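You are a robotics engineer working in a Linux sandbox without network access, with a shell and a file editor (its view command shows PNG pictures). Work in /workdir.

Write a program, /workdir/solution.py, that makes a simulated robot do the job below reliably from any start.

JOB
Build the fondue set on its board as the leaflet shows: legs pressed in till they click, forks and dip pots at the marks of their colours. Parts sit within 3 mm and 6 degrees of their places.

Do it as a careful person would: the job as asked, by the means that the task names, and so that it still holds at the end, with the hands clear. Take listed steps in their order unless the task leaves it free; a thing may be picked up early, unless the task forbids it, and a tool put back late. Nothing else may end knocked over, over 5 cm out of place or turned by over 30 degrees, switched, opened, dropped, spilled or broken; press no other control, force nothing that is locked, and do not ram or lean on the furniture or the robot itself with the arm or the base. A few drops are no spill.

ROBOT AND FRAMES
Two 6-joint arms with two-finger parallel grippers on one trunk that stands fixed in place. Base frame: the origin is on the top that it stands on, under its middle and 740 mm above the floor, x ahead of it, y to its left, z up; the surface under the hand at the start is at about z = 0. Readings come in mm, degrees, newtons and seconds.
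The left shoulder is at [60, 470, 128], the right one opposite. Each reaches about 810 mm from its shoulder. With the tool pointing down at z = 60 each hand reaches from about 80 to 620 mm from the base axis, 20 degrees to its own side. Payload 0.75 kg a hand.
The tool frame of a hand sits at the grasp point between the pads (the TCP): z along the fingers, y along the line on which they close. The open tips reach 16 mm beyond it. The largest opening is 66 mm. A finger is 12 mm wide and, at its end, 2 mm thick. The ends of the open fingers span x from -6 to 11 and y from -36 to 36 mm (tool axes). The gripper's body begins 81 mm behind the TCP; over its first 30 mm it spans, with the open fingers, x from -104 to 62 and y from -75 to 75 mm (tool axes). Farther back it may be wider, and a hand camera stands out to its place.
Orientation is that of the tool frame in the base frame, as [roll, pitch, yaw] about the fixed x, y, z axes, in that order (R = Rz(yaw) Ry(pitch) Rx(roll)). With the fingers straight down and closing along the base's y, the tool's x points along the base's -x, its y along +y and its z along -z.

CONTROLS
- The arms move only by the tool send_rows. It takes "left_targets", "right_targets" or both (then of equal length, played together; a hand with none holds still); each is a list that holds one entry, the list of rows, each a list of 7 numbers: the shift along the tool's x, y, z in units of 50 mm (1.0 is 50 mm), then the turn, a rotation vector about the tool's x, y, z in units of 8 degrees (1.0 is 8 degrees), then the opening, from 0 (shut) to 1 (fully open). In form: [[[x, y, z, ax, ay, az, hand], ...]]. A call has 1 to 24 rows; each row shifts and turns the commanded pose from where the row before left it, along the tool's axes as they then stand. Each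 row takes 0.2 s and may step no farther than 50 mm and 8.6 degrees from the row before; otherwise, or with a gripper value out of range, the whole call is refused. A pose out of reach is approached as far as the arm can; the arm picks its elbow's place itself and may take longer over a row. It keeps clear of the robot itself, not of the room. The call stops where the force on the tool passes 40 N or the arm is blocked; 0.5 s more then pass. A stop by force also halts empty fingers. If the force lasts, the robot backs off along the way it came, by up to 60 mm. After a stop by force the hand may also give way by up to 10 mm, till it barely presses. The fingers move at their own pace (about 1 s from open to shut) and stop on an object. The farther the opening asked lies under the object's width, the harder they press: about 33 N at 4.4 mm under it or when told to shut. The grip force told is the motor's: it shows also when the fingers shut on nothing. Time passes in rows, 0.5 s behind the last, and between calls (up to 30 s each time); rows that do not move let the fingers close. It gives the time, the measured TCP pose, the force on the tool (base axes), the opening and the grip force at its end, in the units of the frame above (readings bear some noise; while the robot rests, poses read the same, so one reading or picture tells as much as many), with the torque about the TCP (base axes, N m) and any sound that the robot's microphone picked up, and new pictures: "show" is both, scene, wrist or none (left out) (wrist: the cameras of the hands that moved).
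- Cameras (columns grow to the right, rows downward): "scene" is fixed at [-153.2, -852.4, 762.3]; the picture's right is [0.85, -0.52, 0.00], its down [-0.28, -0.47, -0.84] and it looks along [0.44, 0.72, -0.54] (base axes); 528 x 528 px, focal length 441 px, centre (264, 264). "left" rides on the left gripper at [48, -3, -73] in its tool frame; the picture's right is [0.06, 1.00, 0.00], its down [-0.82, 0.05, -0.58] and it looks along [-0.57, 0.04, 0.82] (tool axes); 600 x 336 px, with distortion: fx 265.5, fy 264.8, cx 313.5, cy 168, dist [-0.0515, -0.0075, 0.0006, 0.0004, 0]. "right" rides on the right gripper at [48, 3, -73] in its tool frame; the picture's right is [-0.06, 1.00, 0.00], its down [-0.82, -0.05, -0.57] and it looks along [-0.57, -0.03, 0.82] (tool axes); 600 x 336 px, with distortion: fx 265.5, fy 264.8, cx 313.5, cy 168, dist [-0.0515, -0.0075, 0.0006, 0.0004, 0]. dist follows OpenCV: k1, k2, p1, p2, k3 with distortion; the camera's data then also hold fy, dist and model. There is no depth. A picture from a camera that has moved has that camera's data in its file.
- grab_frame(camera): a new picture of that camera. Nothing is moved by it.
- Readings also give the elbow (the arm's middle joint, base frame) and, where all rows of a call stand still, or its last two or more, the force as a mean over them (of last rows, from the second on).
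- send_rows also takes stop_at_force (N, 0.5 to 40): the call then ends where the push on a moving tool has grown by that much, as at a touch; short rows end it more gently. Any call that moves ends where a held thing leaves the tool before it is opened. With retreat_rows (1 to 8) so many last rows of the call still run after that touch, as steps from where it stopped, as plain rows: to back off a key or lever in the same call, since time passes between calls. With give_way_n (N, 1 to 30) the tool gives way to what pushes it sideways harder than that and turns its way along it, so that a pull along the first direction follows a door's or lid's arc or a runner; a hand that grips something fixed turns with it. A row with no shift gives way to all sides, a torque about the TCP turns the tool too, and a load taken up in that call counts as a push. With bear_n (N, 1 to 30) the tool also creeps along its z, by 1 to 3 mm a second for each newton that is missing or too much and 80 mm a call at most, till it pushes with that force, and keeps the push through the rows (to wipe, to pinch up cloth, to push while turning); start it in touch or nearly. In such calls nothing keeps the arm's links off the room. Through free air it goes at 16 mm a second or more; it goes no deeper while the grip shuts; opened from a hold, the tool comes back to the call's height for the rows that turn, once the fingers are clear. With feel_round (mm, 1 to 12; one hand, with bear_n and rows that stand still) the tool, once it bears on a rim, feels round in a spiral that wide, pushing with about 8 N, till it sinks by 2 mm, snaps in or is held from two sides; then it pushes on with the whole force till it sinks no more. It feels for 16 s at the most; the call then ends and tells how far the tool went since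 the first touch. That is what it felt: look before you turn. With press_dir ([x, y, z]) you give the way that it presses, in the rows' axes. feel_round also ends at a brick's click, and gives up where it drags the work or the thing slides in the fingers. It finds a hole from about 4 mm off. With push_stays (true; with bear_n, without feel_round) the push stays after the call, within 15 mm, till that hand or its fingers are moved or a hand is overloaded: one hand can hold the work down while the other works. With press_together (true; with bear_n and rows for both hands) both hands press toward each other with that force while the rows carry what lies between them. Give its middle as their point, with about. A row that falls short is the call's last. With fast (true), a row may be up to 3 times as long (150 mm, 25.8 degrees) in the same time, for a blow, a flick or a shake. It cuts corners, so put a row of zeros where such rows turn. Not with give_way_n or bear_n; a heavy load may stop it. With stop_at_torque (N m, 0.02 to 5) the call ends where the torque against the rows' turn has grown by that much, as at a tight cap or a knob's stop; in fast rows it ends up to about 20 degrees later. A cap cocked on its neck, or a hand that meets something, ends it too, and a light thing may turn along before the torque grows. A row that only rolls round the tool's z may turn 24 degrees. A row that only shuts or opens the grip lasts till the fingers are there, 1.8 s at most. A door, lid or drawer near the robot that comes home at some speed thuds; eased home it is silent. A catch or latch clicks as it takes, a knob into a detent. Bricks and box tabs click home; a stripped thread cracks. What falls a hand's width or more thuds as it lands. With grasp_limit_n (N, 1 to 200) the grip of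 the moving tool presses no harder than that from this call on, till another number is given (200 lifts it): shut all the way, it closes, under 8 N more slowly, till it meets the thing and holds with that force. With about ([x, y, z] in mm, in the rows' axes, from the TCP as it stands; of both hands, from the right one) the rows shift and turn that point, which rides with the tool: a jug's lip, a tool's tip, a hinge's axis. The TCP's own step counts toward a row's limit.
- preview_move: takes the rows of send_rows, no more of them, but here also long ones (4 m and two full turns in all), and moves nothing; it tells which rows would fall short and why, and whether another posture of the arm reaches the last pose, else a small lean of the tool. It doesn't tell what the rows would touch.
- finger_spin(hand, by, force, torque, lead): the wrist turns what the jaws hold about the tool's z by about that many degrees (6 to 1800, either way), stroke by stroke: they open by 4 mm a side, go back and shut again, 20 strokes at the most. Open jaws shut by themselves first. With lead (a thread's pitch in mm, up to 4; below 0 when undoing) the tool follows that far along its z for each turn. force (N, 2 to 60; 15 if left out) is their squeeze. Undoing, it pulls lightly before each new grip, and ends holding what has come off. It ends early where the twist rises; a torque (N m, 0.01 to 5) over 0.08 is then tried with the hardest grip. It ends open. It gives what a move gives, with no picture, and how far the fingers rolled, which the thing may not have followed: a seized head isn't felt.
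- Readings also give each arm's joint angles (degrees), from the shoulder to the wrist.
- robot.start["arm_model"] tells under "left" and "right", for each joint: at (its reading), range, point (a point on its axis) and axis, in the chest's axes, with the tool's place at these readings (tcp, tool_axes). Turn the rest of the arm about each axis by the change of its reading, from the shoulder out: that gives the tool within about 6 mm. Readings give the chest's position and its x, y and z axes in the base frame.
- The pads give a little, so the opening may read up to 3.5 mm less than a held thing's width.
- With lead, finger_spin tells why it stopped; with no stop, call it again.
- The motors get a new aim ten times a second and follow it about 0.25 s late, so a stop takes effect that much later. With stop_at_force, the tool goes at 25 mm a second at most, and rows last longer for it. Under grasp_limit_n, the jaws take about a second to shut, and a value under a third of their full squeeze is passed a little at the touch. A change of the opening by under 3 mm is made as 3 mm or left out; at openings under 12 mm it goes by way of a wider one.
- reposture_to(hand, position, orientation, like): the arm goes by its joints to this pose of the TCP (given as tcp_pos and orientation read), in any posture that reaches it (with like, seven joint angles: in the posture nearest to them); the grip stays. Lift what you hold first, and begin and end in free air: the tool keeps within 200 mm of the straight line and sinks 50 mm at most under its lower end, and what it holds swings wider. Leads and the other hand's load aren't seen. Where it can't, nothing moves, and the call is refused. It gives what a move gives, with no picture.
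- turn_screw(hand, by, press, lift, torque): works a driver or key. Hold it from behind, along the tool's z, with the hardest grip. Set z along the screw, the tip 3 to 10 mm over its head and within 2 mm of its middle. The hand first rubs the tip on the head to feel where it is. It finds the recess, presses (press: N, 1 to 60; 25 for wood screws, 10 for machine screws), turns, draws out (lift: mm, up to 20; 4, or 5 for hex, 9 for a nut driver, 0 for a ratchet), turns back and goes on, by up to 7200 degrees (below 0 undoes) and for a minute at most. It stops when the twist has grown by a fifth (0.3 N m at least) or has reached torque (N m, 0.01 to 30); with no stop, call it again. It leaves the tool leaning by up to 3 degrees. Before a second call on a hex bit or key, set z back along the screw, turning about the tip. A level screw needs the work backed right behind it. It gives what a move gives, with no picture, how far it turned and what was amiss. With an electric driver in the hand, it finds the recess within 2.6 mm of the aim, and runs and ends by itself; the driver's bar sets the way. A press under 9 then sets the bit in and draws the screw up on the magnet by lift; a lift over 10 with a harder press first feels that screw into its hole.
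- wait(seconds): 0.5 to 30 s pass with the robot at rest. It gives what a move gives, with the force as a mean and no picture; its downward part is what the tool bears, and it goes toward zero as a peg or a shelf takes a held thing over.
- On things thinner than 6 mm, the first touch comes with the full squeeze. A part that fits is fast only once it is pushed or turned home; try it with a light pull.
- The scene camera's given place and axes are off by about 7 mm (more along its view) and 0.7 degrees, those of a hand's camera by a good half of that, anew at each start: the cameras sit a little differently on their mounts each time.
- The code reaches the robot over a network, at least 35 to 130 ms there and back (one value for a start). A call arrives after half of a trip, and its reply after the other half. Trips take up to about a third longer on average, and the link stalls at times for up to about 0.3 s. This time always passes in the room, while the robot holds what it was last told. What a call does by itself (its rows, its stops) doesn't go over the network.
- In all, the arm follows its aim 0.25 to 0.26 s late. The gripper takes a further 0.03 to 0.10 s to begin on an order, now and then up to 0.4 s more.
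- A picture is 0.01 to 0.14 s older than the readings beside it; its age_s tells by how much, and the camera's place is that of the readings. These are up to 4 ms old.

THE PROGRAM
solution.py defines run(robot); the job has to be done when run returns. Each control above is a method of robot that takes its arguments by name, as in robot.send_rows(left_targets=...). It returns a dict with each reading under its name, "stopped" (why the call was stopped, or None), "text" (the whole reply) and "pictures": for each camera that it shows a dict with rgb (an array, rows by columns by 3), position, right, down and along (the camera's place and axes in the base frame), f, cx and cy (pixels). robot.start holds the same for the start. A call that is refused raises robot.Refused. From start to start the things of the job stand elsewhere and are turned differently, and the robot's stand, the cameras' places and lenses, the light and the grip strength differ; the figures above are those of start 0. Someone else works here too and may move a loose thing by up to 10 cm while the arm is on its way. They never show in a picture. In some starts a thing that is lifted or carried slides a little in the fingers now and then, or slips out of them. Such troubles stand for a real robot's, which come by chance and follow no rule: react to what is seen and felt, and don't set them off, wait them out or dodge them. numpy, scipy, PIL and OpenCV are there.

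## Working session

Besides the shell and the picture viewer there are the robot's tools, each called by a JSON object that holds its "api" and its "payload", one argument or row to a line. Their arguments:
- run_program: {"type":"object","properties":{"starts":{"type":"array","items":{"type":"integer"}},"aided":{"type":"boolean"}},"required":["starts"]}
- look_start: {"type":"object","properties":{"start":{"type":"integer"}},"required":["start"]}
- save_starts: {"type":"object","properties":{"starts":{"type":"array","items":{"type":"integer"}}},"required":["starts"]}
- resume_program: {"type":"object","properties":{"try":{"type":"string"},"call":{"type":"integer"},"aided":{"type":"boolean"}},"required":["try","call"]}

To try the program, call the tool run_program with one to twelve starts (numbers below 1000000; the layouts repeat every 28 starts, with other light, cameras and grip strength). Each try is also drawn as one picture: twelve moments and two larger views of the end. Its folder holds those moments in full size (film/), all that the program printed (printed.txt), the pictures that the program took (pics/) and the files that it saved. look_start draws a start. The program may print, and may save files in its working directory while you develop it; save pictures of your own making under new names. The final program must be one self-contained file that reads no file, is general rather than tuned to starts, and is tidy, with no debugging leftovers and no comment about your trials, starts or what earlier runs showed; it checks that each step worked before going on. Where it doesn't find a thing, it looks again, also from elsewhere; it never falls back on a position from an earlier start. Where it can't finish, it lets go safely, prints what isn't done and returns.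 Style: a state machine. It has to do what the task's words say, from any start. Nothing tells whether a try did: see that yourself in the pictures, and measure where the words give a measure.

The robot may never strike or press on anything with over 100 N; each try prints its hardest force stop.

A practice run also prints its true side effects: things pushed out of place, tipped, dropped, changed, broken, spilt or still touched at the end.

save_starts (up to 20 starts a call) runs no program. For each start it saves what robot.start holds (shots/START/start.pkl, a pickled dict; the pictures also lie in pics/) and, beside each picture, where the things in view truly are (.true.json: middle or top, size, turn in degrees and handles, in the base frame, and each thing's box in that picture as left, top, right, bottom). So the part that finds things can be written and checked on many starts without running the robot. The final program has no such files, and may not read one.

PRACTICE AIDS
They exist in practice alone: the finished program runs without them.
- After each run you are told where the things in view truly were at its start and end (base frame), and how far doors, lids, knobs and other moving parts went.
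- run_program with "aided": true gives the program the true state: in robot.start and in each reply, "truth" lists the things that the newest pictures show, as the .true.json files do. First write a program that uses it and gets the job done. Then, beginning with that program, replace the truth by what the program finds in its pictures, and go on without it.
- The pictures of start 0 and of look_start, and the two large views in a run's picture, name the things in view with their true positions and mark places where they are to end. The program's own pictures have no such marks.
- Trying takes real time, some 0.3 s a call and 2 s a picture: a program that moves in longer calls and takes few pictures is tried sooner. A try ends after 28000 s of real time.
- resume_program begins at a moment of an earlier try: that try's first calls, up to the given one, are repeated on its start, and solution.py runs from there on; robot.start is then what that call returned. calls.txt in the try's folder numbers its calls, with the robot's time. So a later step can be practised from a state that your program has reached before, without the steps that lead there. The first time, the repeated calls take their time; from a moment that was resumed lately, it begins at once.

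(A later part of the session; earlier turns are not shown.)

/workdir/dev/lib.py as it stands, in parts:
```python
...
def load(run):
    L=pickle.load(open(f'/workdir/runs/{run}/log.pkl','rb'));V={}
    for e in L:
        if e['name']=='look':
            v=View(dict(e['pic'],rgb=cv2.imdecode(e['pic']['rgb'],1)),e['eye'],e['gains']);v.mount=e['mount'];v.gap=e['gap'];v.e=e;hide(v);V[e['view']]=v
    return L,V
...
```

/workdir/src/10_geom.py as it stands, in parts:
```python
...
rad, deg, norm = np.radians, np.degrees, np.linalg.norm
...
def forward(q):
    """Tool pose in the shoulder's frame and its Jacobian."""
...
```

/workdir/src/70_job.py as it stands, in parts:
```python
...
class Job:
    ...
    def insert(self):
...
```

```bash
cd /workdir && cat src/70_job.py dev/trace.py dev/build.py dev/t.sh dev/show.py dev/lib.py dev/ed.py
```

```text
# ---------------------------------------------------------------- the job

SURVEY_ROUNDS = [[(75, 250, 0), (40, 300, 0), (5, 300, 0), (-30, 260, 0)],
                 [(-25, 380, 10), (5, 400, 0), (35, 400, -30), (65, 380, 25)],
                 [(80, 180, 10), (30, 180, 0), (-30, 180, -30), (-10, 400, 70)]]
FIRST_LOOKS = [(25, 260, 55), (50, 330, 25), (15, 300, 85), (0, 260, 80), (60, 380, 10)]
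UNKNOWN_ROOM = [box(-400, 400, -900, 900, 0, 180), box(130, 400, -900, 900, 0, 300)]
MOST_TRIES = 8
# How a part may lie in the fingers, in the tool's axes: as it was gripped, and after it has slid.
GRIPPED = spread(0.3, 0.6, 0.3, 0.8, 0.3, 0.6)
UNMOVED = spread(0.05, 0.1, 0.05, 0.1, 0.05, 0.1)
SLID = spread(3, 0.5, 3, 1.5, 5, 2)


class State(Enum):
    CALIBRATE = auto()
    SURVEY = auto()
    CHOOSE = auto()
    SEARCH = auto()
    PLAN = auto()
    APPROACH = auto()
    GRASP = auto()
    LIFT = auto()
    CARRY = auto()
    INSERT = auto()
    PRESS = auto()
    RELEASE = auto()
    VERIFY = auto()
    RECOVER = auto()
    FINISH = auto()


class Job:
    """The state machine. Each state is the method of its name and returns the next state."""

    def __init__(self, robot):
        self.robot = robot
        self.arms = [Arm(robot, "left"), Arm(robot, "right")]
        self.scene = Scene()
        self.views = []
        self.part = self.transfer = None
        self.held = None    # the part's frame in the tool's, while it is gripped

    def run(self, state=State.CALIBRATE):
        while state is not None:
            trace("state", None, state=state, job=self)  #D
            try:
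                state = getattr(self, state.name.lower())()
            except (Halted, self.robot.Refused) as reason:
                print(f"Stopped in {state.name}: {reason}")
                trace("halt", None, reason=str(reason))  #D
                state = None if state is State.FINISH else State.RECOVER

    # ------------------------------------------------------------ helpers

    @property
    def arm(self):
        return self.transfer.arm

    def travel(self, arm, goal):
        other, = (other for other in self.arms if other is not arm)
        loaded = self.held is not None and arm is self.arm
        solids = self.scene.obstacles(self.part if loaded else None) + other.solids
        load = apply(self.held, np.vstack([solid.surface() for solid in self.part.kind.solids])) if loaded else None
        corners = plan_path(arm, goal, max(arm.gap, arm.opening), solids, load)
        if corners is None:
            raise Halted("no free way")
        arm.sweep(corners)

    def park(self, arm):
        home = overlook(arm, -10, 230)
        if abs(arm.q - home).max() > 0.2:
            self.travel(arm, home)

    def observe(self):
        """Looks at the part where it should stand, and fits it in all pictures since the arm came."""
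        view = self.arm.look()
        self.arm.correct(view, self.scene.solids())
        alone = self.scene.fit(self.part, [view], self.part.frame, NEARBY)
        self.views.append(view)
        return alone.good and self.scene.fit(self.part, self.views, level(alone.frame, self.part.frame[2, 3]), NEARBY, windows=(4, 2.5, 2))

    def observe_held(self, prior=UNMOVED):
        """Looks at the part between the fingers. Tells whether it is there, and notes how it lies."""
        arm, part = self.arm, self.part
        view = arm.look()
        part.frame = arm.tool @ self.held
        arm.correct(view, self.scene.solids())
        axes, pinch = np.kron(np.eye(2), arm.tool[:3, :3]), apply(arm.tool, (PAD_X, 0, part.kind.depth))
        fit = self.scene.fit(part, [view], arm.tool @ self.held, axes @ prior @ axes.T, pinch, (4, 2.5, 2))
        slid = self.scene.fit(part, [view], arm.tool @ self.held, axes @ SLID @ axes.T, pinch, (20, 14, 9, 6, 4, 2.5, 2))
        trace("held", arm, change=twist_between(self.held, inverse(arm.tool) @ fit.frame) * np.r_[1, 1, 1, 57.3, 57.3, 57.3], slid=twist_between(self.held, inverse(arm.tool) @ slid.frame) * np.r_[1, 1, 1, 57.3, 57.3, 57.3], scores=np.array([fit.score, slid.score, fit.share]), at=fit.frame[:3, 3])  #D
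        if slid.score > 1.12 * fit.score + 2:
            fit = slid
        if fit.good:
            part.frame, self.held = fit.frame, inverse(arm.tool) @ fit.frame
        return fit.good

    def holding(self):
        return abs(self.arm.gap - self.part.kind.width + 1.5) < 4

    def tool_for(self, height):
        """The tool's pose that has the held part so high above its goal."""
        return shifted(self.transfer.goal, height * EZ) @ inverse(self.held)

    # ------------------------------------------------------------ states

    def calibrate(self):
        for arm in sorted(self.arms, key=lambda arm: -abs(arm.q[0])):
            arm.retake_aim()
            arm.sweep([overlook(arm, -10, 230)])
        for arm in self.arms:
            arm.send([np.zeros(6)])
            calibration = Calibration(arm)
            for station in FIRST_LOOKS:
                arm.sweep([overlook(arm, *station)])
                if calibration.add() and len(calibration.sightings) > 1:
                    break
            if not calibration.sightings:
                print(f"The {arm.side} arm's camera didn't find the board.")
                return State.FINISH
            around = carried(ROBOT, arm.base @ inverse(arm.shoulder)) + BOARD + UNKNOWN_ROOM
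            target = np.array([0, 90, 70] if arm.side == "left" else [0, -90, 20])
            candidates = [q for distance in (280, 340, 400)
                          for q in viewpoints(arm, target, distance, around, (0, 12, -12, 25))]
            for q in sorted(most_varied(candidates, 6), key=lambda q: q[5]):
                arm.sweep(plan_path(arm, q, FULL_GAP, around) or [arm.q])
                calibration.add()
            self.views += calibration.finish()
            arm.sweep(plan_path(arm, overlook(arm, -10, 230), FULL_GAP, around) or [arm.q])
        left, right = (arm.base[:2, 3] for arm in self.arms)
        heading = np.arctan2(right[0] - left[0], left[1] - right[1])
        self.scene.surroundings = carried(ROBOT, upright(*(left + right) / 2, 0, heading) @ upright(-60, 0))
        return State.SURVEY

    def survey(self):
        for stations in SURVEY_ROUNDS:
            for arm in self.arms:
                for station in stations:
                    arm.sweep([overlook(arm, *station)])
                    self.views.append(arm.look())
                arm.sweep([overlook(arm, -10, 230)])
            if self.scene.find_all(self.views):
                break
        return State.CHOOSE

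    def choose(self):
        self.part = next((part for part in self.scene.parts if not part.placed), None)
        return State.FINISH if self.part is None else State.PLAN

    def search(self):
        part = self.part
        last, part.frame, views = part.frame, None, []
        if last is None:
            return State.FINISH
        arm = min(self.arms, key=lambda arm: norm(arm.base[:2, 3] - last[:2, 3]))
        self.park(self.arms[arm is self.arms[0]])
        for q in most_varied(viewpoints(arm, last[:3, 3], 330, self.scene.obstacles()), 3):
            self.travel(arm, q)
            views.append(arm.look())
            part.frame = self.scene.search(part, views, places_around(last[:2, 3], 140, 4), last[2, 3])
            if part.frame is not None:
                return State.PLAN
        return State.FINISH

    def plan(self):
        part = self.part
        part.tries += 1
        if part.tries > MOST_TRIES:
            return State.FINISH
        if part.frame is None:
            return State.SEARCH
        transfer = plan_transfer(self.arms, part, self.scene.obstacles(part))
        if transfer is None:
            print(f"No way to handle the {part.name}.")
            return State.FINISH
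        self.transfer = transfer
        return State.APPROACH

    def approach(self):
        arm, part = self.arm, self.part
        self.park(self.arms[arm is self.arms[0]])
        arm.grip(part.kind.opening)
        self.travel(arm, arm.joints_for(backed_off(part.frame @ self.transfer.grasp)))
        self.views = []
        return State.GRASP

    def grasp(self):
        arm, part, kind = self.arm, self.part, self.part.kind
        for distance in (34, 0):
            fit = self.observe()
            if not fit:
                return State.SEARCH
            moved, part.frame = norm(fit.frame[:2, 3] - part.frame[:2, 3]), level(fit.frame, part.frame[2, 3])
            if moved > 8:
                return State.PLAN
            tool = level(fit.frame) @ self.transfer.grasp
            arm.straight(backed_off(tool, distance))
        for _ in range(3):
            miss = apply(inverse(tool) @ arm.tool, (PAD_X, 0, kind.depth)) - (PAD_X, 0, kind.depth)
            trace("graspmiss", arm, miss=miss)  #D
            if (abs(miss) < (1.5, 1, 1.5)).all():
                break
            arm.run_up(tool, -14 * tool[:3, 2])
        arm.look()
        self.held = inverse(arm.tool) @ level(fit.frame)
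        self.held[1, 3] -= apply(self.held @ self.transfer.grasp, (PAD_X, 0, kind.depth))[1]
        arm.grip(0)
        return State.LIFT if self.holding() and self.observe_held(GRIPPED) else State.RECOVER

    def lift(self):
        arm, kind = self.arm, self.part.kind
        arm.straight(shifted(level(self.part.frame), (kind.sink + HOVER) * EZ) @ inverse(self.held))
        return State.CARRY if self.holding() and self.observe_held() else State.RECOVER

    def carry(self):
        self.travel(self.arm, self.arm.joints_for(self.tool_for(self.part.kind.sink + HOVER + 6)))
        return State.INSERT if self.holding() and self.observe_held() else State.RECOVER

    def insert(self):
        arm, kind = self.arm, self.part.kind
        for attempt in range(7):
            arm.run_up(self.tool_for(kind.sink + 6), 14 * EZ)
            if not self.observe_held():
                return State.RECOVER
            miss = twist_between(self.transfer.goal, self.part.frame)
            trace("aligned", arm, miss=miss * np.r_[1, 1, 1, 57.3, 57.3, 57.3])  #D
            if norm(miss[:2]) < 0.5 + 0.08 * attempt:
                break
        arm.straight(self.tool_for(max(kind.sink - 12, 0)), 4, free=False)
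        self.observe_held()
        if kind.sink > 12:
            arm.straight(self.tool_for(0), 8, free=False)
            self.observe_held()
        return State.PRESS if kind is LEG and self.transfer.final else State.RELEASE

    def press(self):
        for force in (8, 14, 20, 26):
            text = self.arm.press(-EZ, force)
            self.observe_held()
            if "click" in text:
                break
        return State.RELEASE

    def release(self):
        arm = self.arm
        self.part.frame, self.held = arm.tool @ self.held, None
        arm.grip(self.part.kind.opening)
        arm.straight(backed_off(arm.tool))
        return State.VERIFY

    def verify(self):
        part, view = self.part, self.arm.look()
        self.arm.correct(view, self.scene.solids())
        fit = self.scene.fit(part, [view], self.transfer.goal, SET_DOWN)
        if not fit.good:
            return State.SEARCH
        trace("verify", None, part=part.name, miss=twist_between(self.transfer.goal, fit.frame) * np.r_[1, 1, 1, 57.3, 57.3, 57.3])  #D
        part.frame, part.placed = level(fit.frame, self.transfer.goal[2, 3]), self.transfer.final
        return State.CHOOSE

    def recover(self):
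        return State.FINISH

    def finish(self):
        for part in self.scene.parts:
            if not part.placed:
                print(f"Not done: the {part.name} isn't in its place.")
                break
        for arm in self.arms:
            self.park(arm)


def run(robot):
    Job(robot).run()


# ---- dev only
import pickle as _pk, time as _tm, base64 as _b64, copy as _cp
_LAST = [{}]; _LOG = []; _CALLS = [0]; _T = [0.0]; _VIEWS = {}; _TXT = open('trace.txt', 'w')
np.set_printoptions(precision=2, suppress=True, linewidth=250)
def _vid(v):
    if id(v) not in _VIEWS: _VIEWS[id(v)] = (len(_VIEWS), v)
    return _VIEWS[id(v)][0]
def _s(x):
    if isinstance(x, Fit): return f'[{x.frame[:3,3]} r{deg(turn_vector(x.frame[:3,:3]))} m{x.matched} s{x.share:.2f}]'
    if isinstance(x, np.ndarray) and x.shape == (4, 4): return f'[{x[:3,3]} r{deg(turn_vector(x[:3,:3]))}]'
    if isinstance(x, float): return f'{x:.2f}'
    return str(x)
def _snap(job):
    d = {k: v for k, v in vars(job).items() if k not in ('robot', 'arms', 'scene', 'views', 'part', 'transfer', 'view')}
    d['arms'] = [{k: v for k, v in vars(a).items() if k not in ('robot', 'reply', 'heard')} for a in job.arms]
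    d['parts'] = [{k: v for k, v in vars(p).items() if k not in ('kind', 'seat', 'stored')} for p in job.scene.parts]
    d['scene'] = {k: ([vars(s) for s in v[4 * (k == 'fixtures'):]] if k in ('fixtures', 'surroundings') else v) for k, v in vars(job.scene).items() if k != 'parts'}
    if getattr(job, 'part', None): d['part'] = job.scene.parts.index(job.part)
    if getattr(job, 'transfer', None): d['transfer'] = dict(vars(job.transfer), arm=job.arms.index(job.transfer.arm))
    return _pk.dumps(d)
def _restore(job, blob):
    d = _pk.loads(blob)
    for a, e in zip(job.arms, d.pop('arms')): vars(a).update(e)
    for p, e in zip(job.scene.parts, d.pop('parts')): vars(p).update(e)
    sc = d.pop('scene'); sc['fixtures'] = list(BOARD) + [Solid(**s) for s in sc['fixtures']]; sc['surroundings'] = [Solid(**s) for s in sc['surroundings']]; vars(job.scene).update(sc)
    if 'part' in d: d['part'] = job.scene.parts[d['part']]
    if 'transfer' in d: d['transfer'] = Transfer(**dict(d['transfer'], arm=job.arms[d['transfer']['arm']]))
    vars(job).update(d)
def trace(name, arm, **k):
    e = dict(name=name, call=_CALLS[0], t=_T[0], side=arm and arm.side); txt = None
    if arm is not None: e.update(q=arm.q.copy(), aim=arm.aim.copy(), tool=arm.tool, gap=arm.gap, way=arm.way.copy(), drift=arm.drift.copy(), mount=arm.mount)
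    if name == 'state':
        job = k.pop('job'); e['snap'] = _snap(job); k['state'] = k['state'].name; txt = f"===== {k['state']} {getattr(getattr(job, 'part', None), 'name', '')} cpu {_tm.process_time():.0f}"; e['part'] = getattr(getattr(job, 'part', None), 'name', '')
    if name == 'send':
        r = arm.reply; extra = [l for l in r['text'].split('\n') if not l.startswith(('left', 'right', 'chest', 't:'))]; e['force'] = arm.reading('force'); e['torque'] = arm.reading('ft_torque'); e['gf'] = arm.reading('grasp_force'); e['text'] = extra
        txt = f"send {k} {r['stopped']} {extra} tcp {arm.tool[:3,3]} F {e['force']} gap {arm.gap}" if extra or r['stopped'] or k['options'] or norm(e['force']) > 25 else ''
    if name == 'follow': txt = f"  follow {arm.tool[:3,3]} dq {deg(k['at']-arm.q)} way {''.join('-+'[w] if m else '.' for w, m in zip(arm.way, k['moved']))} F {arm.reading('force')}"
    if name == 'look':
        v = k['view']; e['pic'] = dict(k.pop('pic')); e['gains'] = v.gains; e['truth'] = _LAST[0].get('truth'); txt = ''
        e['pic']['rgb'] = cv2.imencode('.png', e['pic']['rgb'])[1]
    if name == 'calib': txt = f"calib {k['x'][:3]} {deg(k['x'][3:11])} {k['x'][11:14]} {deg(k['x'][14:])} rms {np.sqrt(np.mean(k['res'][17:]**2)):.2f}"
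    if name == 'correct': txt = f"correct v{_vid(k['view'])} m{k['fit'].matched} s{k['fit'].share:.2f} {twist_between(k['tool'], inverse(k['fit'].frame) @ k['tool']) * np.r_[1,1,1,57.3,57.3,57.3]} drift {deg(arm.drift)}"
    if name == 'settled': txt = f"settled {k['miss'][:3]} {deg(k['miss'][3:])} tries {k['tries']}"
    if 'view' in k: e['eye'] = k['view'].eye; k['view'] = _vid(k['view'])
    if 'views' in k: e['eyes'] = [v.eye for v in k['views']]; k['views'] = [_vid(v) for v in k['views']]
    if 'masks' in k: e['masks'] = [np.packbits(m) for m in k.pop('masks')]
    if txt is None: txt = name + ' ' + ' '.join(f'{a}={_s(b)}' for a, b in k.items())
    if txt: _TXT.write(f"{_CALLS[0]} {_T[0]:.0f} {(e['side'] or ' ')[0]} {txt}\n"); _TXT.flush()
    e.update({a: (vars(b) if isinstance(b, Fit) else b) for a, b in k.items()}); _LOG.append(_cp.deepcopy(e))
class _Robot:
    def __init__(s, r): s.r = r; s.start = r.start; s.Refused = r.Refused
    def __getattr__(s, n):
        def f(**k):
            _CALLS[0] += 1; r = getattr(s.r, n)(**k); _T[0] = r.get('t', _T[0]); _LAST[0] = r; return r
        return f
_run = run
def run(robot):
    try:
        r = _Robot(robot)
        if 'RESUME' in globals():
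            job = Job.__new__(Job); st = dict(robot.start); r.start = dict(st, pictures=RESUME[3]); Job.__init__(job, r); _restore(job, _b64.b64decode(RESUME[1])); _CALLS[0] = RESUME[2]
            if 'experiment' in globals(): experiment(job)
            else: job.run(State[RESUME[0]])
        elif 'experiment' in globals(): experiment(Job(r))
        else: _run(r)
    except Exception:
        import traceback; _TXT.write(traceback.format_exc()); print(traceback.format_exc()[-900:])
    finally:
        _pk.dump(_LOG, open('log.pkl', 'wb')); _TXT.flush()
"""build.py final | dev [extra.py] [resume RUNDIR CALL [STATE]]"""
import sys,glob,re,pickle,base64
src=''.join(open(f).read() for f in sorted(glob.glob('/workdir/src/*.py')));a=sys.argv[1:]
if a[0]=='final': src=''.join(l for l in src.splitlines(True) if not l.rstrip().endswith('#D'))
else:
    src+=open('/workdir/dev/trace.py').read()
    for x in a[1:]:
        if x.endswith('.py'): src+='\n'+open(x).read()
    if 'resume' in a:
        i=a.index('resume');L=pickle.load(open(a[i+1]+'/log.pkl','rb'));c=int(a[i+2])
        es=[e for e in L if e['name']=='state' and e['call']==c and (len(a)<=i+3 or e['state']==a[i+3])];e=es[0]
        pic={s:dict(position=[0,0,0],right=[1,0,0],down=[0,1,0],along=[0,0,1]) for s in ('left','right')}
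        src+=f"\nRESUME=({e['state']!r},{base64.b64encode(e['snap']).decode()!r},{c},{pic})\n";print('resume at',e['state'],e['part'],c)
compile(src,'solution.py','exec');open('/workdir/solution.py','w').write(src);print(len(src.splitlines()),'lines')
#!/bin/bash
# t.sh RUN [from-pattern] : condensed trace
sed -n "/${2:-CHOOSE}/,\$p" /workdir/runs/$1/trace.txt | grep -v " fit part\|correct v\| path \|cand part\|retake\|===== [CGLIRV]" | sed 's/  */ /g; s/\[ /[/g; s/ \]/]/g' | cut -c1-${W:-200}
"""show.py RUN cols scale box view ids...: the last fit on each view"""
import sys;sys.path.insert(0,'/workdir/dev')
from lib import *
run=sys.argv[1];cols=int(sys.argv[2]);sc=float(sys.argv[3]);bx=int(sys.argv[4]);L,V=load(run);K={p.name:p.kind for p in parts_in_order()};ims=[]
for a in sys.argv[5:]:
    k=int(a);v=V[k];F=[e for e in L if e['name']=='fit' and k in e['views']]
    if not F: ims.append(draw(v,[(BOARD_EDGES+BRIDGE_EDGES,pose())],sc,None,k));continue
    e=F[-1];i=e['views'].index(k);v.eye=e['eyes'][i];m=np.unpackbits(e['masks'][i]).reshape(v.hidden.shape)
    v.rgb=255*(np.clip(v.rgb,0,255)/255)**.75
    ims.append(draw(v,[(K[e['part']].edges,e['fit']['frame'])],sc,bx or None,f"{k} {e['part']} m{e['fit']['matched']} s{e['fit']['share']:.2f}",m&~v.hidden))
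if os.path.exists('/workdir/tmp/a.png'): os.remove('/workdir/tmp/a.png')
mont(ims,cols)
import glob,pickle,sys,os
for f in sorted(glob.glob('/workdir/src/*.py')):
    if os.environ.get('UPTO') and os.path.basename(f)[:2]>os.environ['UPTO']: continue
    exec(compile(open(f).read(),f,'exec'),globals())
np.set_printoptions(precision=2,suppress=True,linewidth=200)
PIC=dict(f=265.5,fy=264.8,cx=313.5,cy=168.,dist=np.array([-0.0515,-0.0075,0.0006,0.0004,0]))
def v6():
    V=pickle.load(open('/workdir/tmp/v6.pkl','rb'));out={};g=np.ones(3)
    for i,e in V.items():
        v=View(dict(PIC,rgb=e['rgb']),pose(e['t']-[0,0,1.5],e['R'].T),g);g=v.gains;v.mount=pose(e['mp'],e['mR'].T);v.gap=e['gap'];v.fit=e['fit'];out[i]=v
    return out
def mont(ims,cols,f='/workdir/tmp/a.png'):
    H=max(i.shape[0] for i in ims);W=max(i.shape[1] for i in ims)
    ims=[np.pad(i,((0,H-i.shape[0]),(0,W-i.shape[1]),(0,0))) for i in ims]
    while len(ims)%cols: ims.append(np.zeros_like(ims[0]))
    cv2.imwrite(f,np.vstack([np.hstack(ims[j:j+cols]) for j in range(0,len(ims),cols)]))
def draw(v,items,sc=2,box=None,label='',mask=None):
    """items: [(edges,frame)]; box: half size in px around the first item"""
    im=np.clip(v.rgb,0,255).astype(np.uint8)[...,::-1].copy()
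    if mask is not None: im[mask>0]=im[mask>0]*.6+np.array([60,0,60])
    im=cv2.resize(im,None,fx=sc,fy=sc,interpolation=cv2.INTER_CUBIC);c=None
    for edges,fr in items:
        P=[e.trace(apply(inverse(fr),v.eye[:3,3]))[0] for e in edges] if not isinstance(edges,np.ndarray) else [edges]
        U=(v.project(apply(fr,np.vstack(P)))+.5)*sc-.5
        if c is None: c=(U.min(0)+U.max(0))/2
        for u in U: cv2.circle(im,tuple(int(round(x)) for x in u),1,(0,255,0),-1)
    if box: im=cv2.getRectSubPix(im,(int(2*box*sc),int(2*box*sc)),(float(np.clip(c[0],0,599*sc)),float(np.clip(c[1],0,335*sc))))
    im=im[::-1,::-1].copy();cv2.putText(im,str(label),(4,14),0,.45,(0,255,255),1);return im
def hide(v):
    T=v.eye@inverse(v.mount);v.hidden=v.cover([apply(T,h) for h in finger_points(v.gap)])
def trace(*a,**k): pass
def load(run):
    L=pickle.load(open(f'/workdir/runs/{run}/log.pkl','rb'));V={}
    for e in L:
        if e['name']=='look':
            v=View(dict(e['pic'],rgb=cv2.imdecode(e['pic']['rgb'],1)),e['eye'],e['gains']);v.mount=e['mount'];v.gap=e['gap'];v.e=e;hide(v);V[e['view']]=v
    return L,V
def campose(p): return pose(p['position'],Rotation.from_matrix(np.column_stack([p[k] for k in ('right','down','along')])).as_matrix())
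def sub(f,*pairs):
    f='/workdir/'+f;s=open(f).read()
    for a,b in zip(pairs[::2],pairs[1::2]):
        assert s.count(a)==1,(f,a,s.count(a));s=s.replace(a,b)
    open(f,'w').write(s)
def between(f,a,b,new):
    f='/workdir/'+f;s=open(f).read();assert s.count(a)==1,(a,s.count(a));i=s.index(a);j=s.index(b,i+1) if b else len(s);open(f,'w').write(s[:i]+new+s[j:])
```

```bash
cd /workdir && W=230 dev/t.sh 012_start0 "PLAN leg 1" | head -120; ls runs/012_start0 runs/012_start0/film; cat shots/0/pics/000_scene.true.json | head -c 3000
```

```text
120 233 ===== PLAN leg 1 cpu 24
120 233 l plan part=leg 1 cost=2.94 style=(1, 30) angle=0 steps=17 goal=[66. 0. 11.] final=True
120 233 ===== APPROACH leg 1 cpu 24
123 244 l follow [66.07 483.38 125.4] dq [-0.2 0.09 0.08 -0.01 0.25 0.04] way ++++-- F [2.8 -0.8 4.4]
125 246 l follow [61.71 492.77 107.46] dq [-0.2 0.15 0.13 0.25 0.23 -0.12] way ++++-. F [1.7 0.3 4.3]
127 249 l follow [54.73 508.19 79.04] dq [-0.08 0.14 0.26 0.34 -0.38 -0.17] way ++++-- F [1.3 -1.7 5.3]
127 249 l graspmiss miss=[-0.58 0.16 -1.57]
128 251 l follow [55.65 509.41 77.98] dq [-0.08 -0.07 0.18 -0.17 -0.06 0.13] way ++++-- F [0.3 -0.7 4.4]
128 251 l graspmiss miss=[-0.82 -1.16 -0.22]
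129 254 l follow [54.43 509.6 77.57] dq [-0.1 0. -0.03 -0.18 -0.05 -0.17] way ++++-- F [-1.2 -1.5 3.2]
129 254 l graspmiss miss=[-1.12 -0.05 0.43]
132 255 l held change=[0.02 -0.18 -0.47 0.32 0.23 -0.1] slid=[-0. -0.23 -0.78 0.28 -0.06 -0.29] scores=[39.02 38.62 0.85] at=[54.31 509.66 9.]
133 258 l follow [55. 509.03 102.67] dq [-0.29 0.12 0.17 0.38 -0.06 -0.6] way .---++ F [-0.6 0.7 -7.8]
134 258 l held change=[0. 0.02 -0.01 0. 0.01 -0.] slid=[0.05 -0.05 -0.29 0.11 -0.07 -0.11] scores=[33.82 34.23 0.74] at=[54.51 508.59 34.87]
 [216.27 48.6 -0.11]]
136 268 l follow [62.63 1.13 106.12] dq [-0.02 -0.14 -0.24 0.64 -0.15 -0.3] way -+++-- F [0.1 -1.6 3.7]
137 268 l held change=[0.01 0.06 -0.02 -0.01 0.01 0.01] slid=[-0.13 0.08 -0.99 -0.08 -1.24 0.07] scores=[31.98 32.81 0.7] at=[63.59 0.77 37.85]
138 270 l follow [63.7 0.92 93.94] dq [-0.07 0.07 -0.38 0.34 0.26 -0.29] way .+++-- F [0.9 -1. 4.4]
139 270 l held change=[0.02 0.03 -0.01 -0.01 0.01 0.] slid=[0.14 0.02 -1.47 -0.04 -0.14 0.04] scores=[31.78 30.3 0.7] at=[64.37 0.62 25.84]
139 270 l aligned miss=[-1.63 0.62 14.84 0.08 0.26 -0.17]
140 273 l follow [64.56 1.18 95.53] dq [-0.1 0.14 -0.24 0.16 0.09 0.01] way .+++-- F [0. -0.7 3.5]
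141 273 l held change=[0.01 0.03 -0.01 -0.01 0.01 0.01] slid=[-0.01 0.05 -0.57 -0.06 -0.67 0.06] scores=[35.28 35.68 0.79] at=[65.5 0.62 27.49]
141 273 l aligned miss=[-0.5 0.62 16.49 0. 0.07 0.05]
142 276 l follow [65.15 0.69 95.95] dq [-0.09 0.09 -0.13 -0. 0.11 -0.04] way .+++-- F [1.5 -1.2 4.]
143 276 l held change=[0.02 0.03 -0.01 -0.01 0.01 0.01] slid=[-0.01 0.06 -0.51 -0.08 -0.64 0.08] scores=[34.43 34.89 0.77] at=[66.22 0.23 28.05]
143 276 l aligned miss=[0.22 0.23 17.05 0.03 -0.1 0.]
144 278 l follow [64.86 0.16 80.52] dq [0. 0.17 0.02 -0.07 -0.09 0.03] way .+++-- F [0. -1.5 7.9]
145 278 l held change=[0.03 0.02 -0.01 -0.01 0.01 0.] slid=[2.59 -0.13 -1.16 0.1 2.6 -0.11] scores=[35.13 33.08 0.79] at=[65.94 -0.05 12.69]
145 278 ===== PRESS leg 1 cpu 26
146 280 l send {'rows': 8, 'options': {'bear_n': 8, 'press_dir': [0.5104235285189588, -0.0071706781959832025, 0.8598932508797038]}} None [] tcp [66.24 -0.52 80.46] F [-0.6 -1.7 11.7] gap 11.9
148 281 l held change=[-0. 0.09 -0.01 -0.03 0. 0.02] slid=[2.07 0.82 -0.7 -0.71 0.84 0.76] scores=[20.27 37.07 0.45] at=[68.45 -1.44 12.22]
149 284 l send {'rows': 8, 'options': {'bear_n': 14, 'press_dir': [0.5213126644284372, -0.005212578186671606, 0.8533498315082575]}} None [] tcp [68.5 -1.64 79.5] F [-0.2 -1.4 16.4] gap 11.5
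151 284 l held change=[0. -0.02 -0. 0.01 0. -0.] slid=[3.52 -0.03 -3.18 -0.01 4.06 -0.01] scores=[18.99 38.29 0.48] at=[70.11 -1.34 11.19]
152 287 l send {'rows': 8, 'options': {'bear_n': 20, 'press_dir': [0.5369994207146653, -0.005073695580590871, 0.8435673534254805]}} None [] tcp [71.93 -2.82 78.24] F [-1.8 -1.5 20.5] gap 11.9
154 288 l held change=[0. 0.13 0. -0.03 0. 0.02] slid=[4.25 0.55 -5.2 -0.28 6.02 0.43] scores=[19.61 34.68 0.53] at=[70.8 -1.85 10.52]
155 290 l send {'rows': 8, 'options': {'bear_n': 26, 'press_dir': [0.5602964701935276, -0.001157344920221524, 0.828291329208153]}} None [] tcp [75.55 -4.31 73.99] F [-6.7 5.5 25.4] gap 11.5
157 291 l held change=[-0. 0.05 -0. -0.01 -0. 0.01] slid=[5.24 2.01 -5.26 -1.03 5.07 1.8] scores=[5.03 18.97 0.1] at=[70.49 -2.98 7.67]
159 295 l follow [44.35 4.74 116.35] dq [-0.09 -0.04 0.33 0.68 -0.04 -0.43] way --+-++ F [7.5 -12.8 -2.3]
160 295 verify part=leg 1 miss=[-1.26 0.3 1.67 0.26 0.89 0.]
160 295 ===== PLAN leg 2 cpu 27
160 295 l plan part=leg 2 cost=2.60 style=(1, 30) angle=345 steps=15 goal=[-33. -57.16 11.] final=True
160 295 ===== APPROACH leg 2 cpu 27
162 303 l follow [2.35 459.86 126.98] dq [-0.04 0.35 0.23 0.19 0.07 0.02] way ++++-- F [1.6 -0.6 4.9]
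164 305 l follow [0.58 470.96 108.63] dq [-0.16 0.03 0.39 0.22 -0.18 -0.02] way ++++-. F [-0.1 -1.1 5.]
166 307 l follow [-2.2 487.77 78.4] dq [0.02 0.26 -0.04 0.09 -0.04 -0.03] way ++++-- F [0.2 -0.7 5.8]
166 307 l graspmiss miss=[-0.27 0.23 -0.91]
169 309 l held change=[0.79 -0.2 -0.59 0.31 0.51 -0.1] slid=[0.91 -0.33 -1.01 0.32 0.35 -0.41] scores=[35.75 36.81 0.81] at=[-2.74 489.52 9.22]
170 311 l follow [-1.3 486.9 102.88] dq [0.01 -0.14 0.17 0.07 0.08 0.22] way ----++ F [2.4 1.3 -8.9]
171 311 l held change=[0.02 0.04 -0.02 -0.01 0.01 0.01] slid=[0.09 -0.14 -0.67 0.25 -0.55 -0.33] scores=[32.2 36.58 0.72] at=[-1.69 487.96 34.17]
 [216.27 48.6 -0.11]]
173 322 l follow [-33.4 -55.61 108.78] dq [-0.02 -0.42 0.39 -0.19 -0.4 -0.5] way -+++-- F [-0.1 -1.8 4.3]
174 322 l held change=[0.03 0.12 -0.01 -0.04 0.01 0.02] slid=[0.6 0.11 -1.54 -0.02 1.23 -0.] scores=[27.6 30.31 0.62] at=[-31.42 -56.76 39.45]
175 325 l follow [-33.37 -54.81 95.77] dq [-0.06 -0.14 0.07 -0.26 -0.14 -0.36] way .+++-- F [2.3 -1.5 4.4]
176 325 l held change=[0.02 0.05 -0.01 -0.02 0.01 0.01] slid=[0.95 -0.13 -3.63 0.16 2.71 -0.22] scores=[26.02 31.16 0.57] at=[-31.44 -55.86 26.65]
176 325 l aligned miss=[0.08 3.49 18.3 2.65 1.25 -0.23]
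177 327 l follow [-33.57 -53.81 93.96] dq [-0.12 0.08 -0.14 -0.24 0.01 -0.2] way -+++-- F [0.9 -1.8 4.4]
178 327 l held change=[0. 0. 0. 0. 0. -0.] slid=[0.72 -0.03 -1.86 0. 2.82 0.02] scores=[29.1 32.18 0.62] at=[-31.82 -56.05 27.2]
178 327 l aligned miss=[1.18 1.11 16.2 0.24 -0.26 -0.18]
179 330 l follow [-34.53 -55.09 93.92] dq [0.05 0.02 -0.13 -0.39 0.24 0.59] way .+++-- F [0.6 -1.8 4.5]
180 330 l held change=[0. -0. 0. 0. -0. -0.] slid=[0.75 0.15 -1.96 -0.19 2.74 0.31] scores=[32.49 34.4 0.7] at=[-32.37 -57.47 27.63]
180 330 l aligned miss=[0.63 -0.31 16.63 -0.12 -0.13 0.24]
181 333 l follow [-35.03 -55.13 94.92] dq [0. 0.15 -0.12 0.14 0.16 -0.16] way .+++-- F [1.2 -1.9 4.2]
182 333 l held change=[0.01 0. -0. -0. 0. 0.] slid=[0.74 0.1 -1.96 -0.14 2.8 0.24] scores=[32.51 34.71 0.7] at=[-33.4 -57.65 28.57]
182 333 l aligned miss=[-0.4 -0.5 17.57 -0.12 -0.08 -0.15]
183 335 l follow [-32.97 -58.75 92.52] dq [0.01 1.3 0.41 -0.1 0.3 0.17] way .+++-- F [-1.5 3.2 13.7]
184 335 l held change=[0.01 0.03 -0. -0. 0. 0.] slid=[5.01 0.18 -4.04 -0.16 6.67 0.28] scores=[20.83 36.67 0.49] at=[-30.32 -63.13 26.15]
184 335 ===== PRESS leg 2 cpu 29
185 337 l send {'rows': 8, 'options': {'bear_n': 8, 'press_dir': [0.5769944655220196, -0.005379634854827675, 0.8167303387812819]}} None [] tcp [-32.87 -58.96 92.49] F [-1.3 5.2 13.7] gap 11.9
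187 338 l held change=[-0. -0.01 -0. 0. 0. -0.] slid=[0.03 -0.02 0.12 0.02 0.25 -0.04] scores=[34.39 35.23 0.75] at=[-33.34 -57.64 26.49]
188 341 l send {'rows': 8, 'options': {'bear_n': 14, 'press_dir': [0.5767517920094393, -0.004376885704684845, 0.8169077140567522]}} None [] tcp [-30.97 -61.94 92.24] F [0.1 -0.3 15.5] gap 11.9
190 342 l held change=[0. 0.03 -0. -0.01 0. 0.] slid=[4.07 -0.1 -3.96 0.07 5.86 -0.17] scores=[20.08 31.97 0.44] at=[-30.42 -62.57 26.12]
191 344 l send {'rows': 8, 'options': {'bear_n': 20, 'press_dir': [0.6030703565127361, -0.004306328645464495, 0.7976763758750779]}} None [] tcp [-27.16 -67.47 91.19] F [-0.8 -2.3 20.5] gap 11.9
193 345 l held change=[0.01 -0.09 0. 0.02 0. -0.02] slid=[3.33 0.13 -5.45 -0.08 4.42 0.27] scores=[18.08 22.71 0.42] at=[-28.11 -66.73 25.37]
194 347 l send {'rows': 8, 'options': {'bear_n': 26, 'press_dir': [0.6476518886280571, -0.0007195678681224264, 0.7619360297154832]}} None [] tcp [-21.79 -76.08 87.15] F [2.1 -6. 22.4] gap 11.9
196 348 l held change=[-0. -0.03 -0. 0.01 0. -0.01] slid=[6.32 0.01 -8.85 -0.04 7.89 0.12] scores=[10.96 21.95 0.32] at=[-23.17 -74.95 22.66]
198 352 l follow [-40.85 -40.86 122.09] dq [-0.19 0.01 -0.27 1.12 0.13 -0.78] way --+-++ F [4.8 -12.7 -3.5]
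199 352 ===== SEARCH leg 2 cpu 30
201 359 l follow [-43.22 467.24 300.12] dq [-0.21 0.2 -0.04 -0.14 0.12 0.1] way +-+--+ F [8.9 -0.1 7.8]
202 364 r follow [-59.89 -120.77 252.12] dq [0.1 0.24 -0.6 -0.26 0.39 -0.34] way ++-.-+ F [-5.5 -13.9 -6.9]
204 368 r follow [-28.56 -235.21 191.17] dq [-0.01 0.12 -0.08 0.13 -0.08 -0.16] way --++-- F [9.3 8.1 3.2]
206 374 r follow [-174.96 -150.48 191.31] dq [0.05 -0.22 0.42 -0.4 -0.58 0.18] way ++--++ F [0. -7.7 -2.8]
207 374 ===== FINISH leg 2 cpu 30
208 379 r follow [-40.91 -565.95 301.55] dq [-0. 0.31 0.03 -0.06 -0.02 -0.1] way ---++- F [2.2 0.6 -5.1]
runs/012_start0:
calls.txt
film
film.png
log.pkl
pics
printed.txt
solution.py
trace.txt

runs/012_start0/film:
00_0s.png
01_21s.png
02_54s.png
03_75s.png
04_97s.png
05_117s.png
06_163s.png
07_193s.png
08_231s.png
09_273s.png
10_341s.png
11_379s.png
{"time_s": 0.0, "things": [{"name": "red fondue fork", "centre": [304.0, 581.0, 106.0], "size": [15.0, 15.0, 160.0], "yaw": -70.0, "tilt": 0, "foot_top_z": [26.0, 186.0], "box": [160, 172, 168, 212]}, {"name": "yellow fondue fork", "centre": [338.0, 636.0, 106.0], "size": [15.0, 15.0, 160.0], "yaw": -70.0, "tilt": 0, "foot_top_z": [26.0, 186.0], "box": [164, 166, 171, 205]}, {"name": "green fondue fork", "centre": [351.0, 598.0, 106.0], "size": [15.0, 15.0, 160.0], "yaw": -70.0, "tilt": 0, "foot_top_z": [26.0, 186.0], "box": [171, 168, 178, 207]}, {"name": "blue fondue fork", "centre": [244.0, 602.0, 106.0], "size": [15.0, 15.0, 160.0], "yaw": -70.0, "tilt": 0, "foot_top_z": [26.0, 186.0], "box": [141, 174, 148, 191]}, {"name": "white fondue fork", "centre": [257.0, 564.0, 106.0], "size": [15.0, 15.0, 160.0], "yaw": -70.0, "tilt": 0, "foot_top_z": [26.0, 186.0], "box": [149, 177, 158, 219]}, {"name": "purple fondue fork", "centre": [291.0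, 619.0, 106.0], "size": [15.0, 15.0, 160.0], "yaw": -70.0, "tilt": 0, "foot_top_z": [26.0, 186.0], "box": [153, 170, 160, 206]}, {"name": "trivet ring", "centre": [233.0, 382.0, 21.0], "size": [152.0, 154.0, 6.0], "yaw": -90.0, "tilt": 0, "foot_top_z": [18.0, 24.0], "box": [145, 231, 190, 257]}, {"name": "spirit burner", "centre": [73.0, 134.0, 18.0], "size": [60.0, 60.0, 35.0], "yaw": 108.0, "tilt": 0, "foot_top_z": [0.0, 35.0], "box": [135, 288, 159, 311]}, {"name": "brass snuffer", "centre": [454.0, 390.0, 12.0], "size": [54.0, 54.0, 24.0], "yaw": -90.0, "tilt": 0, "foot_top_z": [0.0, 24.0]}, {"name": "fondue pot", "centre": [259.0, -430.0, 32.0], "size": [130.0, 188.0, 63.0], "yaw": 173.0, "tilt": 0, "foot_top_z": [0.0, 63.0], "box": [292, 366, 362, 446]}, {"name": "fondue pot lid", "centre": [588.0, -366.0, 20.0], "size": [130.0, 130.0, 40.0], "yaw": 120.0, "tilt": 0, "foot_top_z": [0.0, 40.0], "box": [391, 322, 447, 360]}, {"name": "green dip pot", "centre": [457.0, -236.0, 19.0], "size": [52.0, 51.0, 38.0], "yaw": -179.0, "tilt": 0, "foot_top_z": [0.0, 38.0], "box": [333, 314, 354, 338]}, {"name": "yellow dip pot", "centre": [67.0, -268.0, 19.0], "size": [52.0, 51.0, 38.0], "yaw": 101.0, "tilt": 0, "foot_top_z": [0.0, 38.0], "box": [196, 387, 219, 415]}, {"name": "blue dip pot", "centre": [340.0, -208.0, 19.0], "size": [52.0, 51.0, 38.0], "yaw": -62.0, "tilt": 0, "foot_top_z": [0.0, 38.0], "box": [289, 323, 310, 348]}, {"name": "burner stand leg", "centre": [263.0, 519.0, 53.0], "size": [16.0, 16.0, 87.0], "yaw": -70.0, "tilt": 0, "foot_top_z": [9.0, 96.0], "box": [158, 205, 165, 226]}, {"name": "burner stand leg", "centre": [319.0, 540.0, 53.0], "size": [16.0, 16.0, 87.0], "yaw": -70.0, "tilt": 0, "foot_top_z": [9.0, 96.0], "box": [171, 199, 178, 220]}]}
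```

```bash
cd /workdir && export OMP_NUM_THREADS=1 OPENBLAS_NUM_THREADS=1 && python3 dev/show.py 012_start0 4 2.5 70 49 50 52 53 54 57 58 59 60 61 62 63
```

```text
(no output)
```

View /workdir/tmp/a.png

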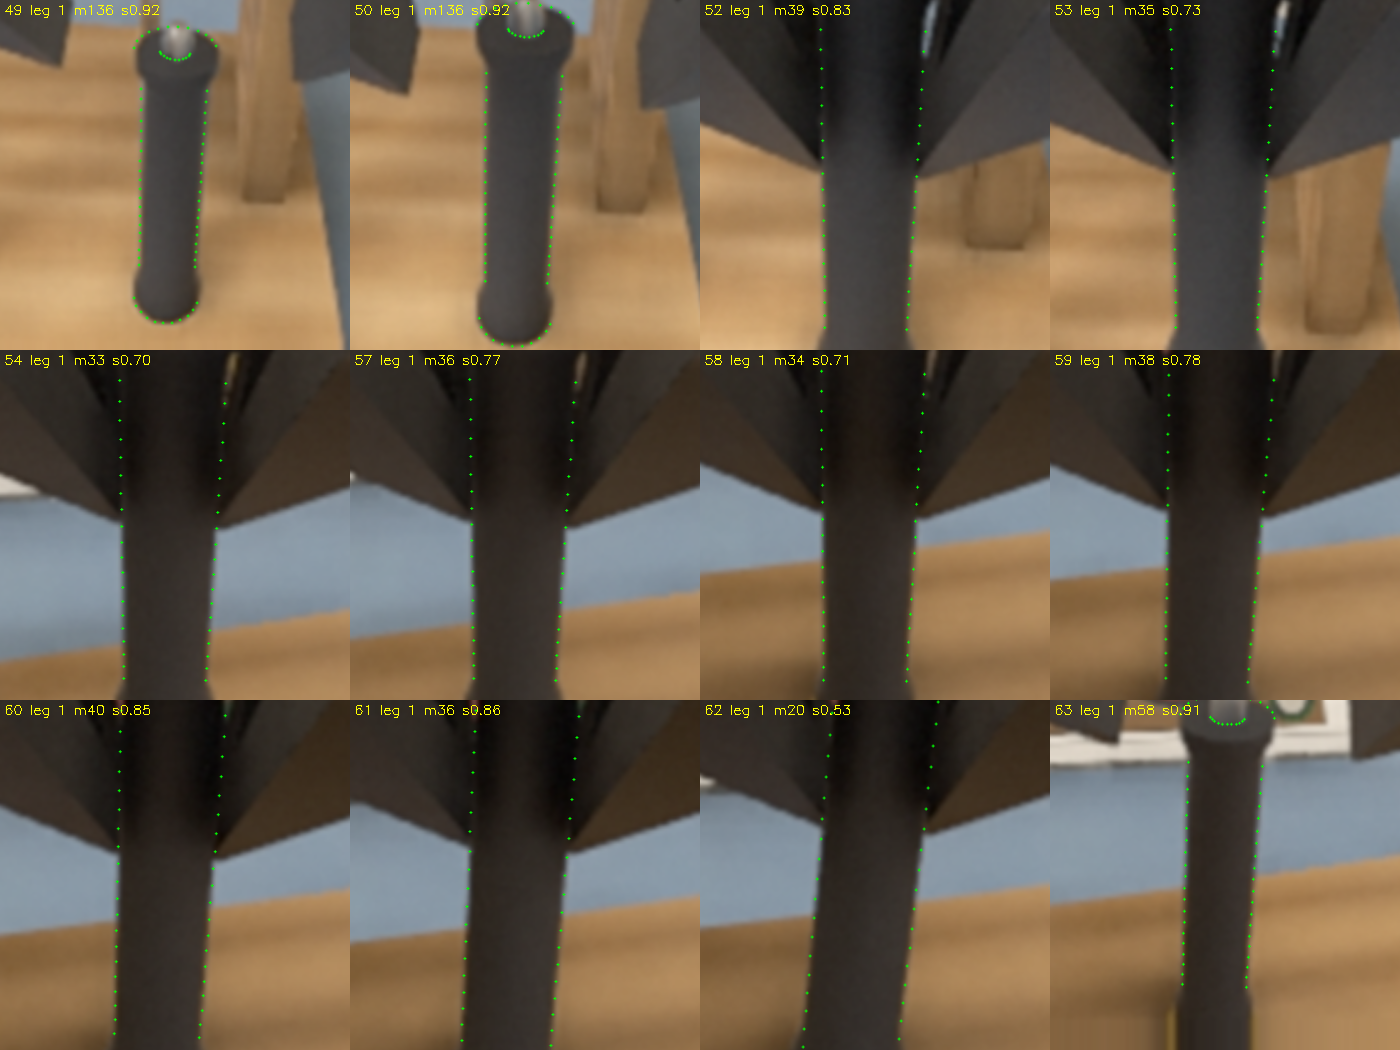

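```bash
cd /workdir && export OMP_NUM_THREADS=1 OPENBLAS_NUM_THREADS=1 && python3 dev/show.py 012_start0 2 1.3 0 57 58 63 70 73 74
```

```text
(no output)
```

View /workdir/tmp/a.png

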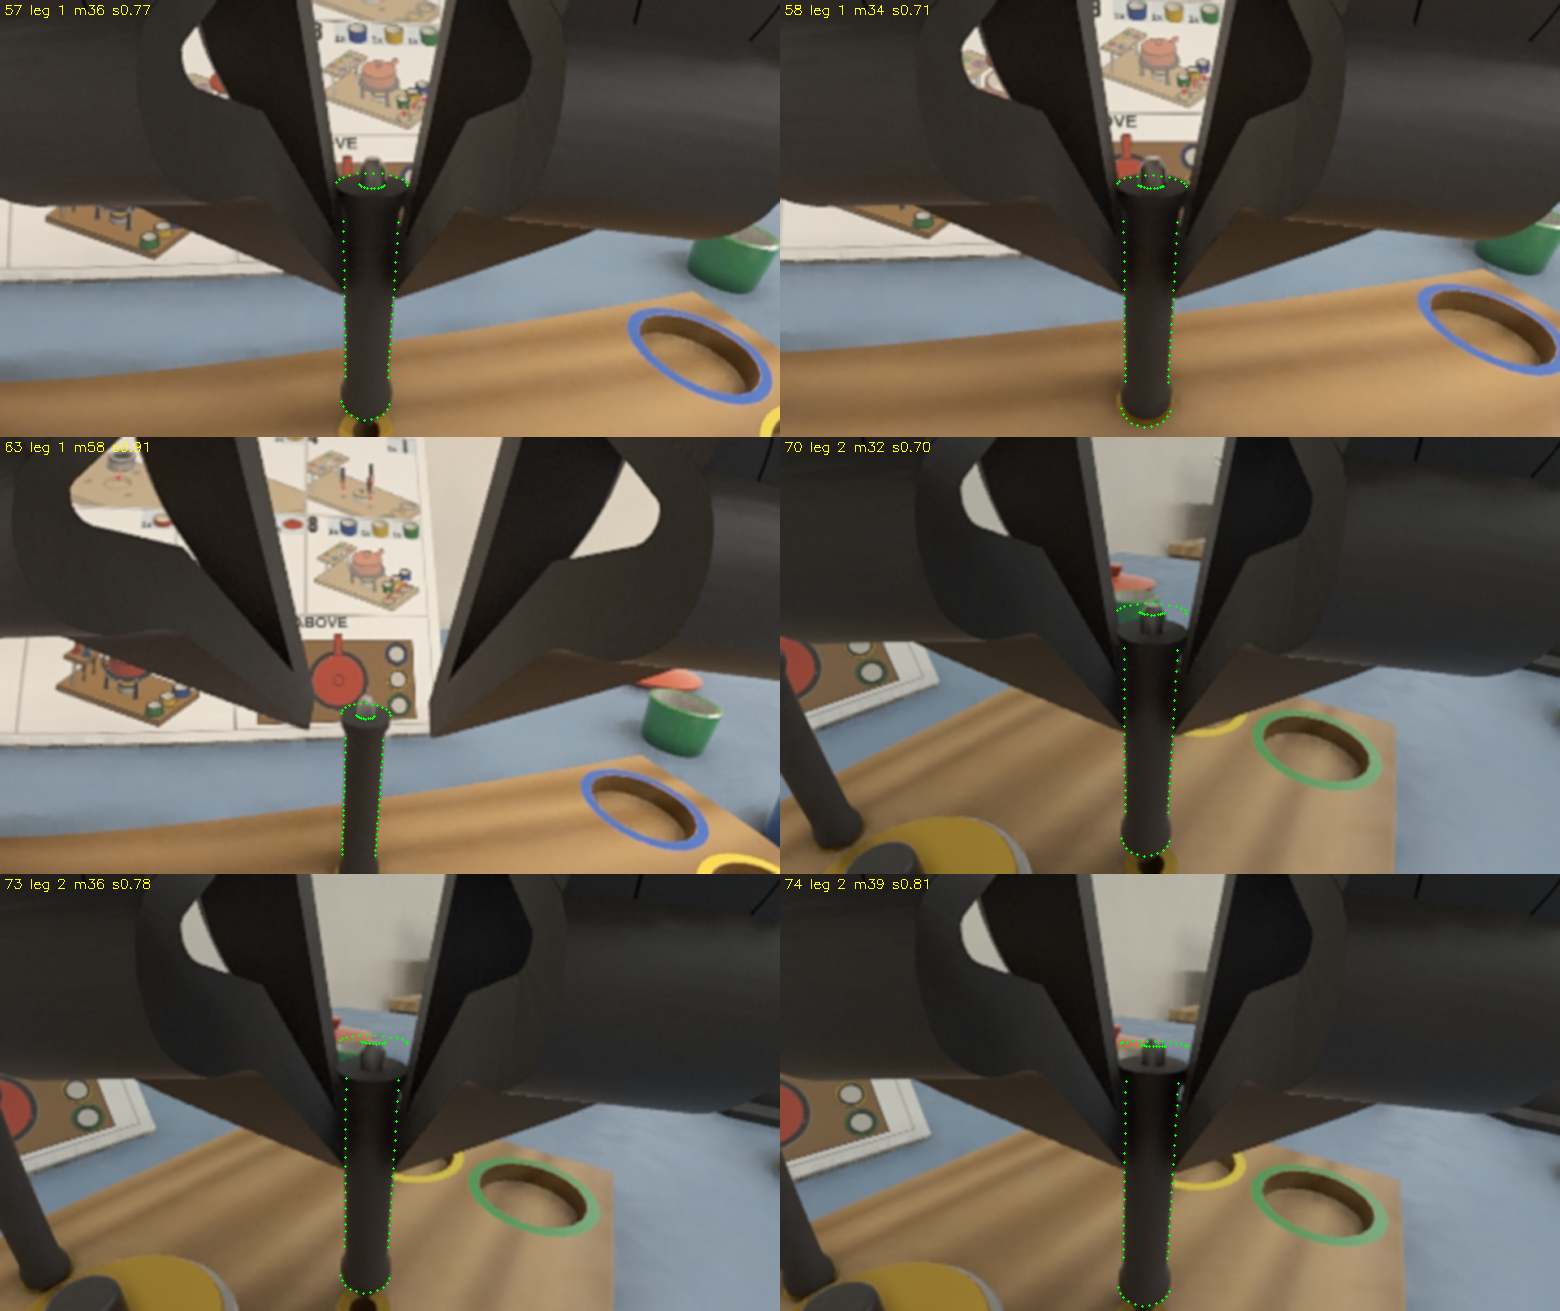

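```bash
cd /workdir && tail -c 1500 runs/012_start0/printed.txt; sed -n 143,160p runs/012_start0/calls.txt | cut -c1-250; cat > tmp/k.py <<'E'
import sys;sys.path.insert(0,'/workdir/dev')
from lib import *
rows=[]
for run in ['012_start0','011_start0','010_start0','009_start10']:
    L=pickle.load(open(f'runs/{run}/log.pkl','rb'))
    for e in L:
        if e['name']=='send' and not e['options'] and 'torque' in e:
            T,J=forward(e['q']);tau=J.T@np.r_[e['force']/1000,e['torque']]
            rows.append((e['side']=='left',e['q'],e['aim']-e['q'],tau))
for j in range(6):
    d=np.array([deg(r[2][j]) for r in rows]);t=np.array([r[3][j] for r in rows])
    A=np.c_[d,np.ones(len(d))];c=np.linalg.lstsq(A,t,rcond=None)[0]
    print(j,c,'corr',np.corrcoef(d,t)[0,1].round(2),'sd',d.std().round(2),t.std().round(2),len(d))
E
python3 tmp/k.py
```

```text
Not done: the leg 2 isn't in its place.
143 275.6 s grab_frame
144 277.9 s send_rows
145 278.0 s grab_frame
146 280.3 s send_rows
147 281.1 s reposture_to
148 281.2 s grab_frame
149 283.6 s send_rows
150 284.4 s reposture_to
151 284.5 s grab_frame
152 286.8 s send_rows
153 287.6 s reposture_to
154 287.8 s grab_frame
155 290.1 s send_rows
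156 290.9 s reposture_to
157 291.1 s grab_frame
158 292.6 s send_rows
159 295.2 s send_rows
160 295.3 s grab_frameTraceback (most recent call last):
  File "/workdir/tmp/k.py", line 5, in <module>
    L=pickle.load(open(f'runs/{run}/log.pkl','rb'))
EOFError: Ran out of input
```

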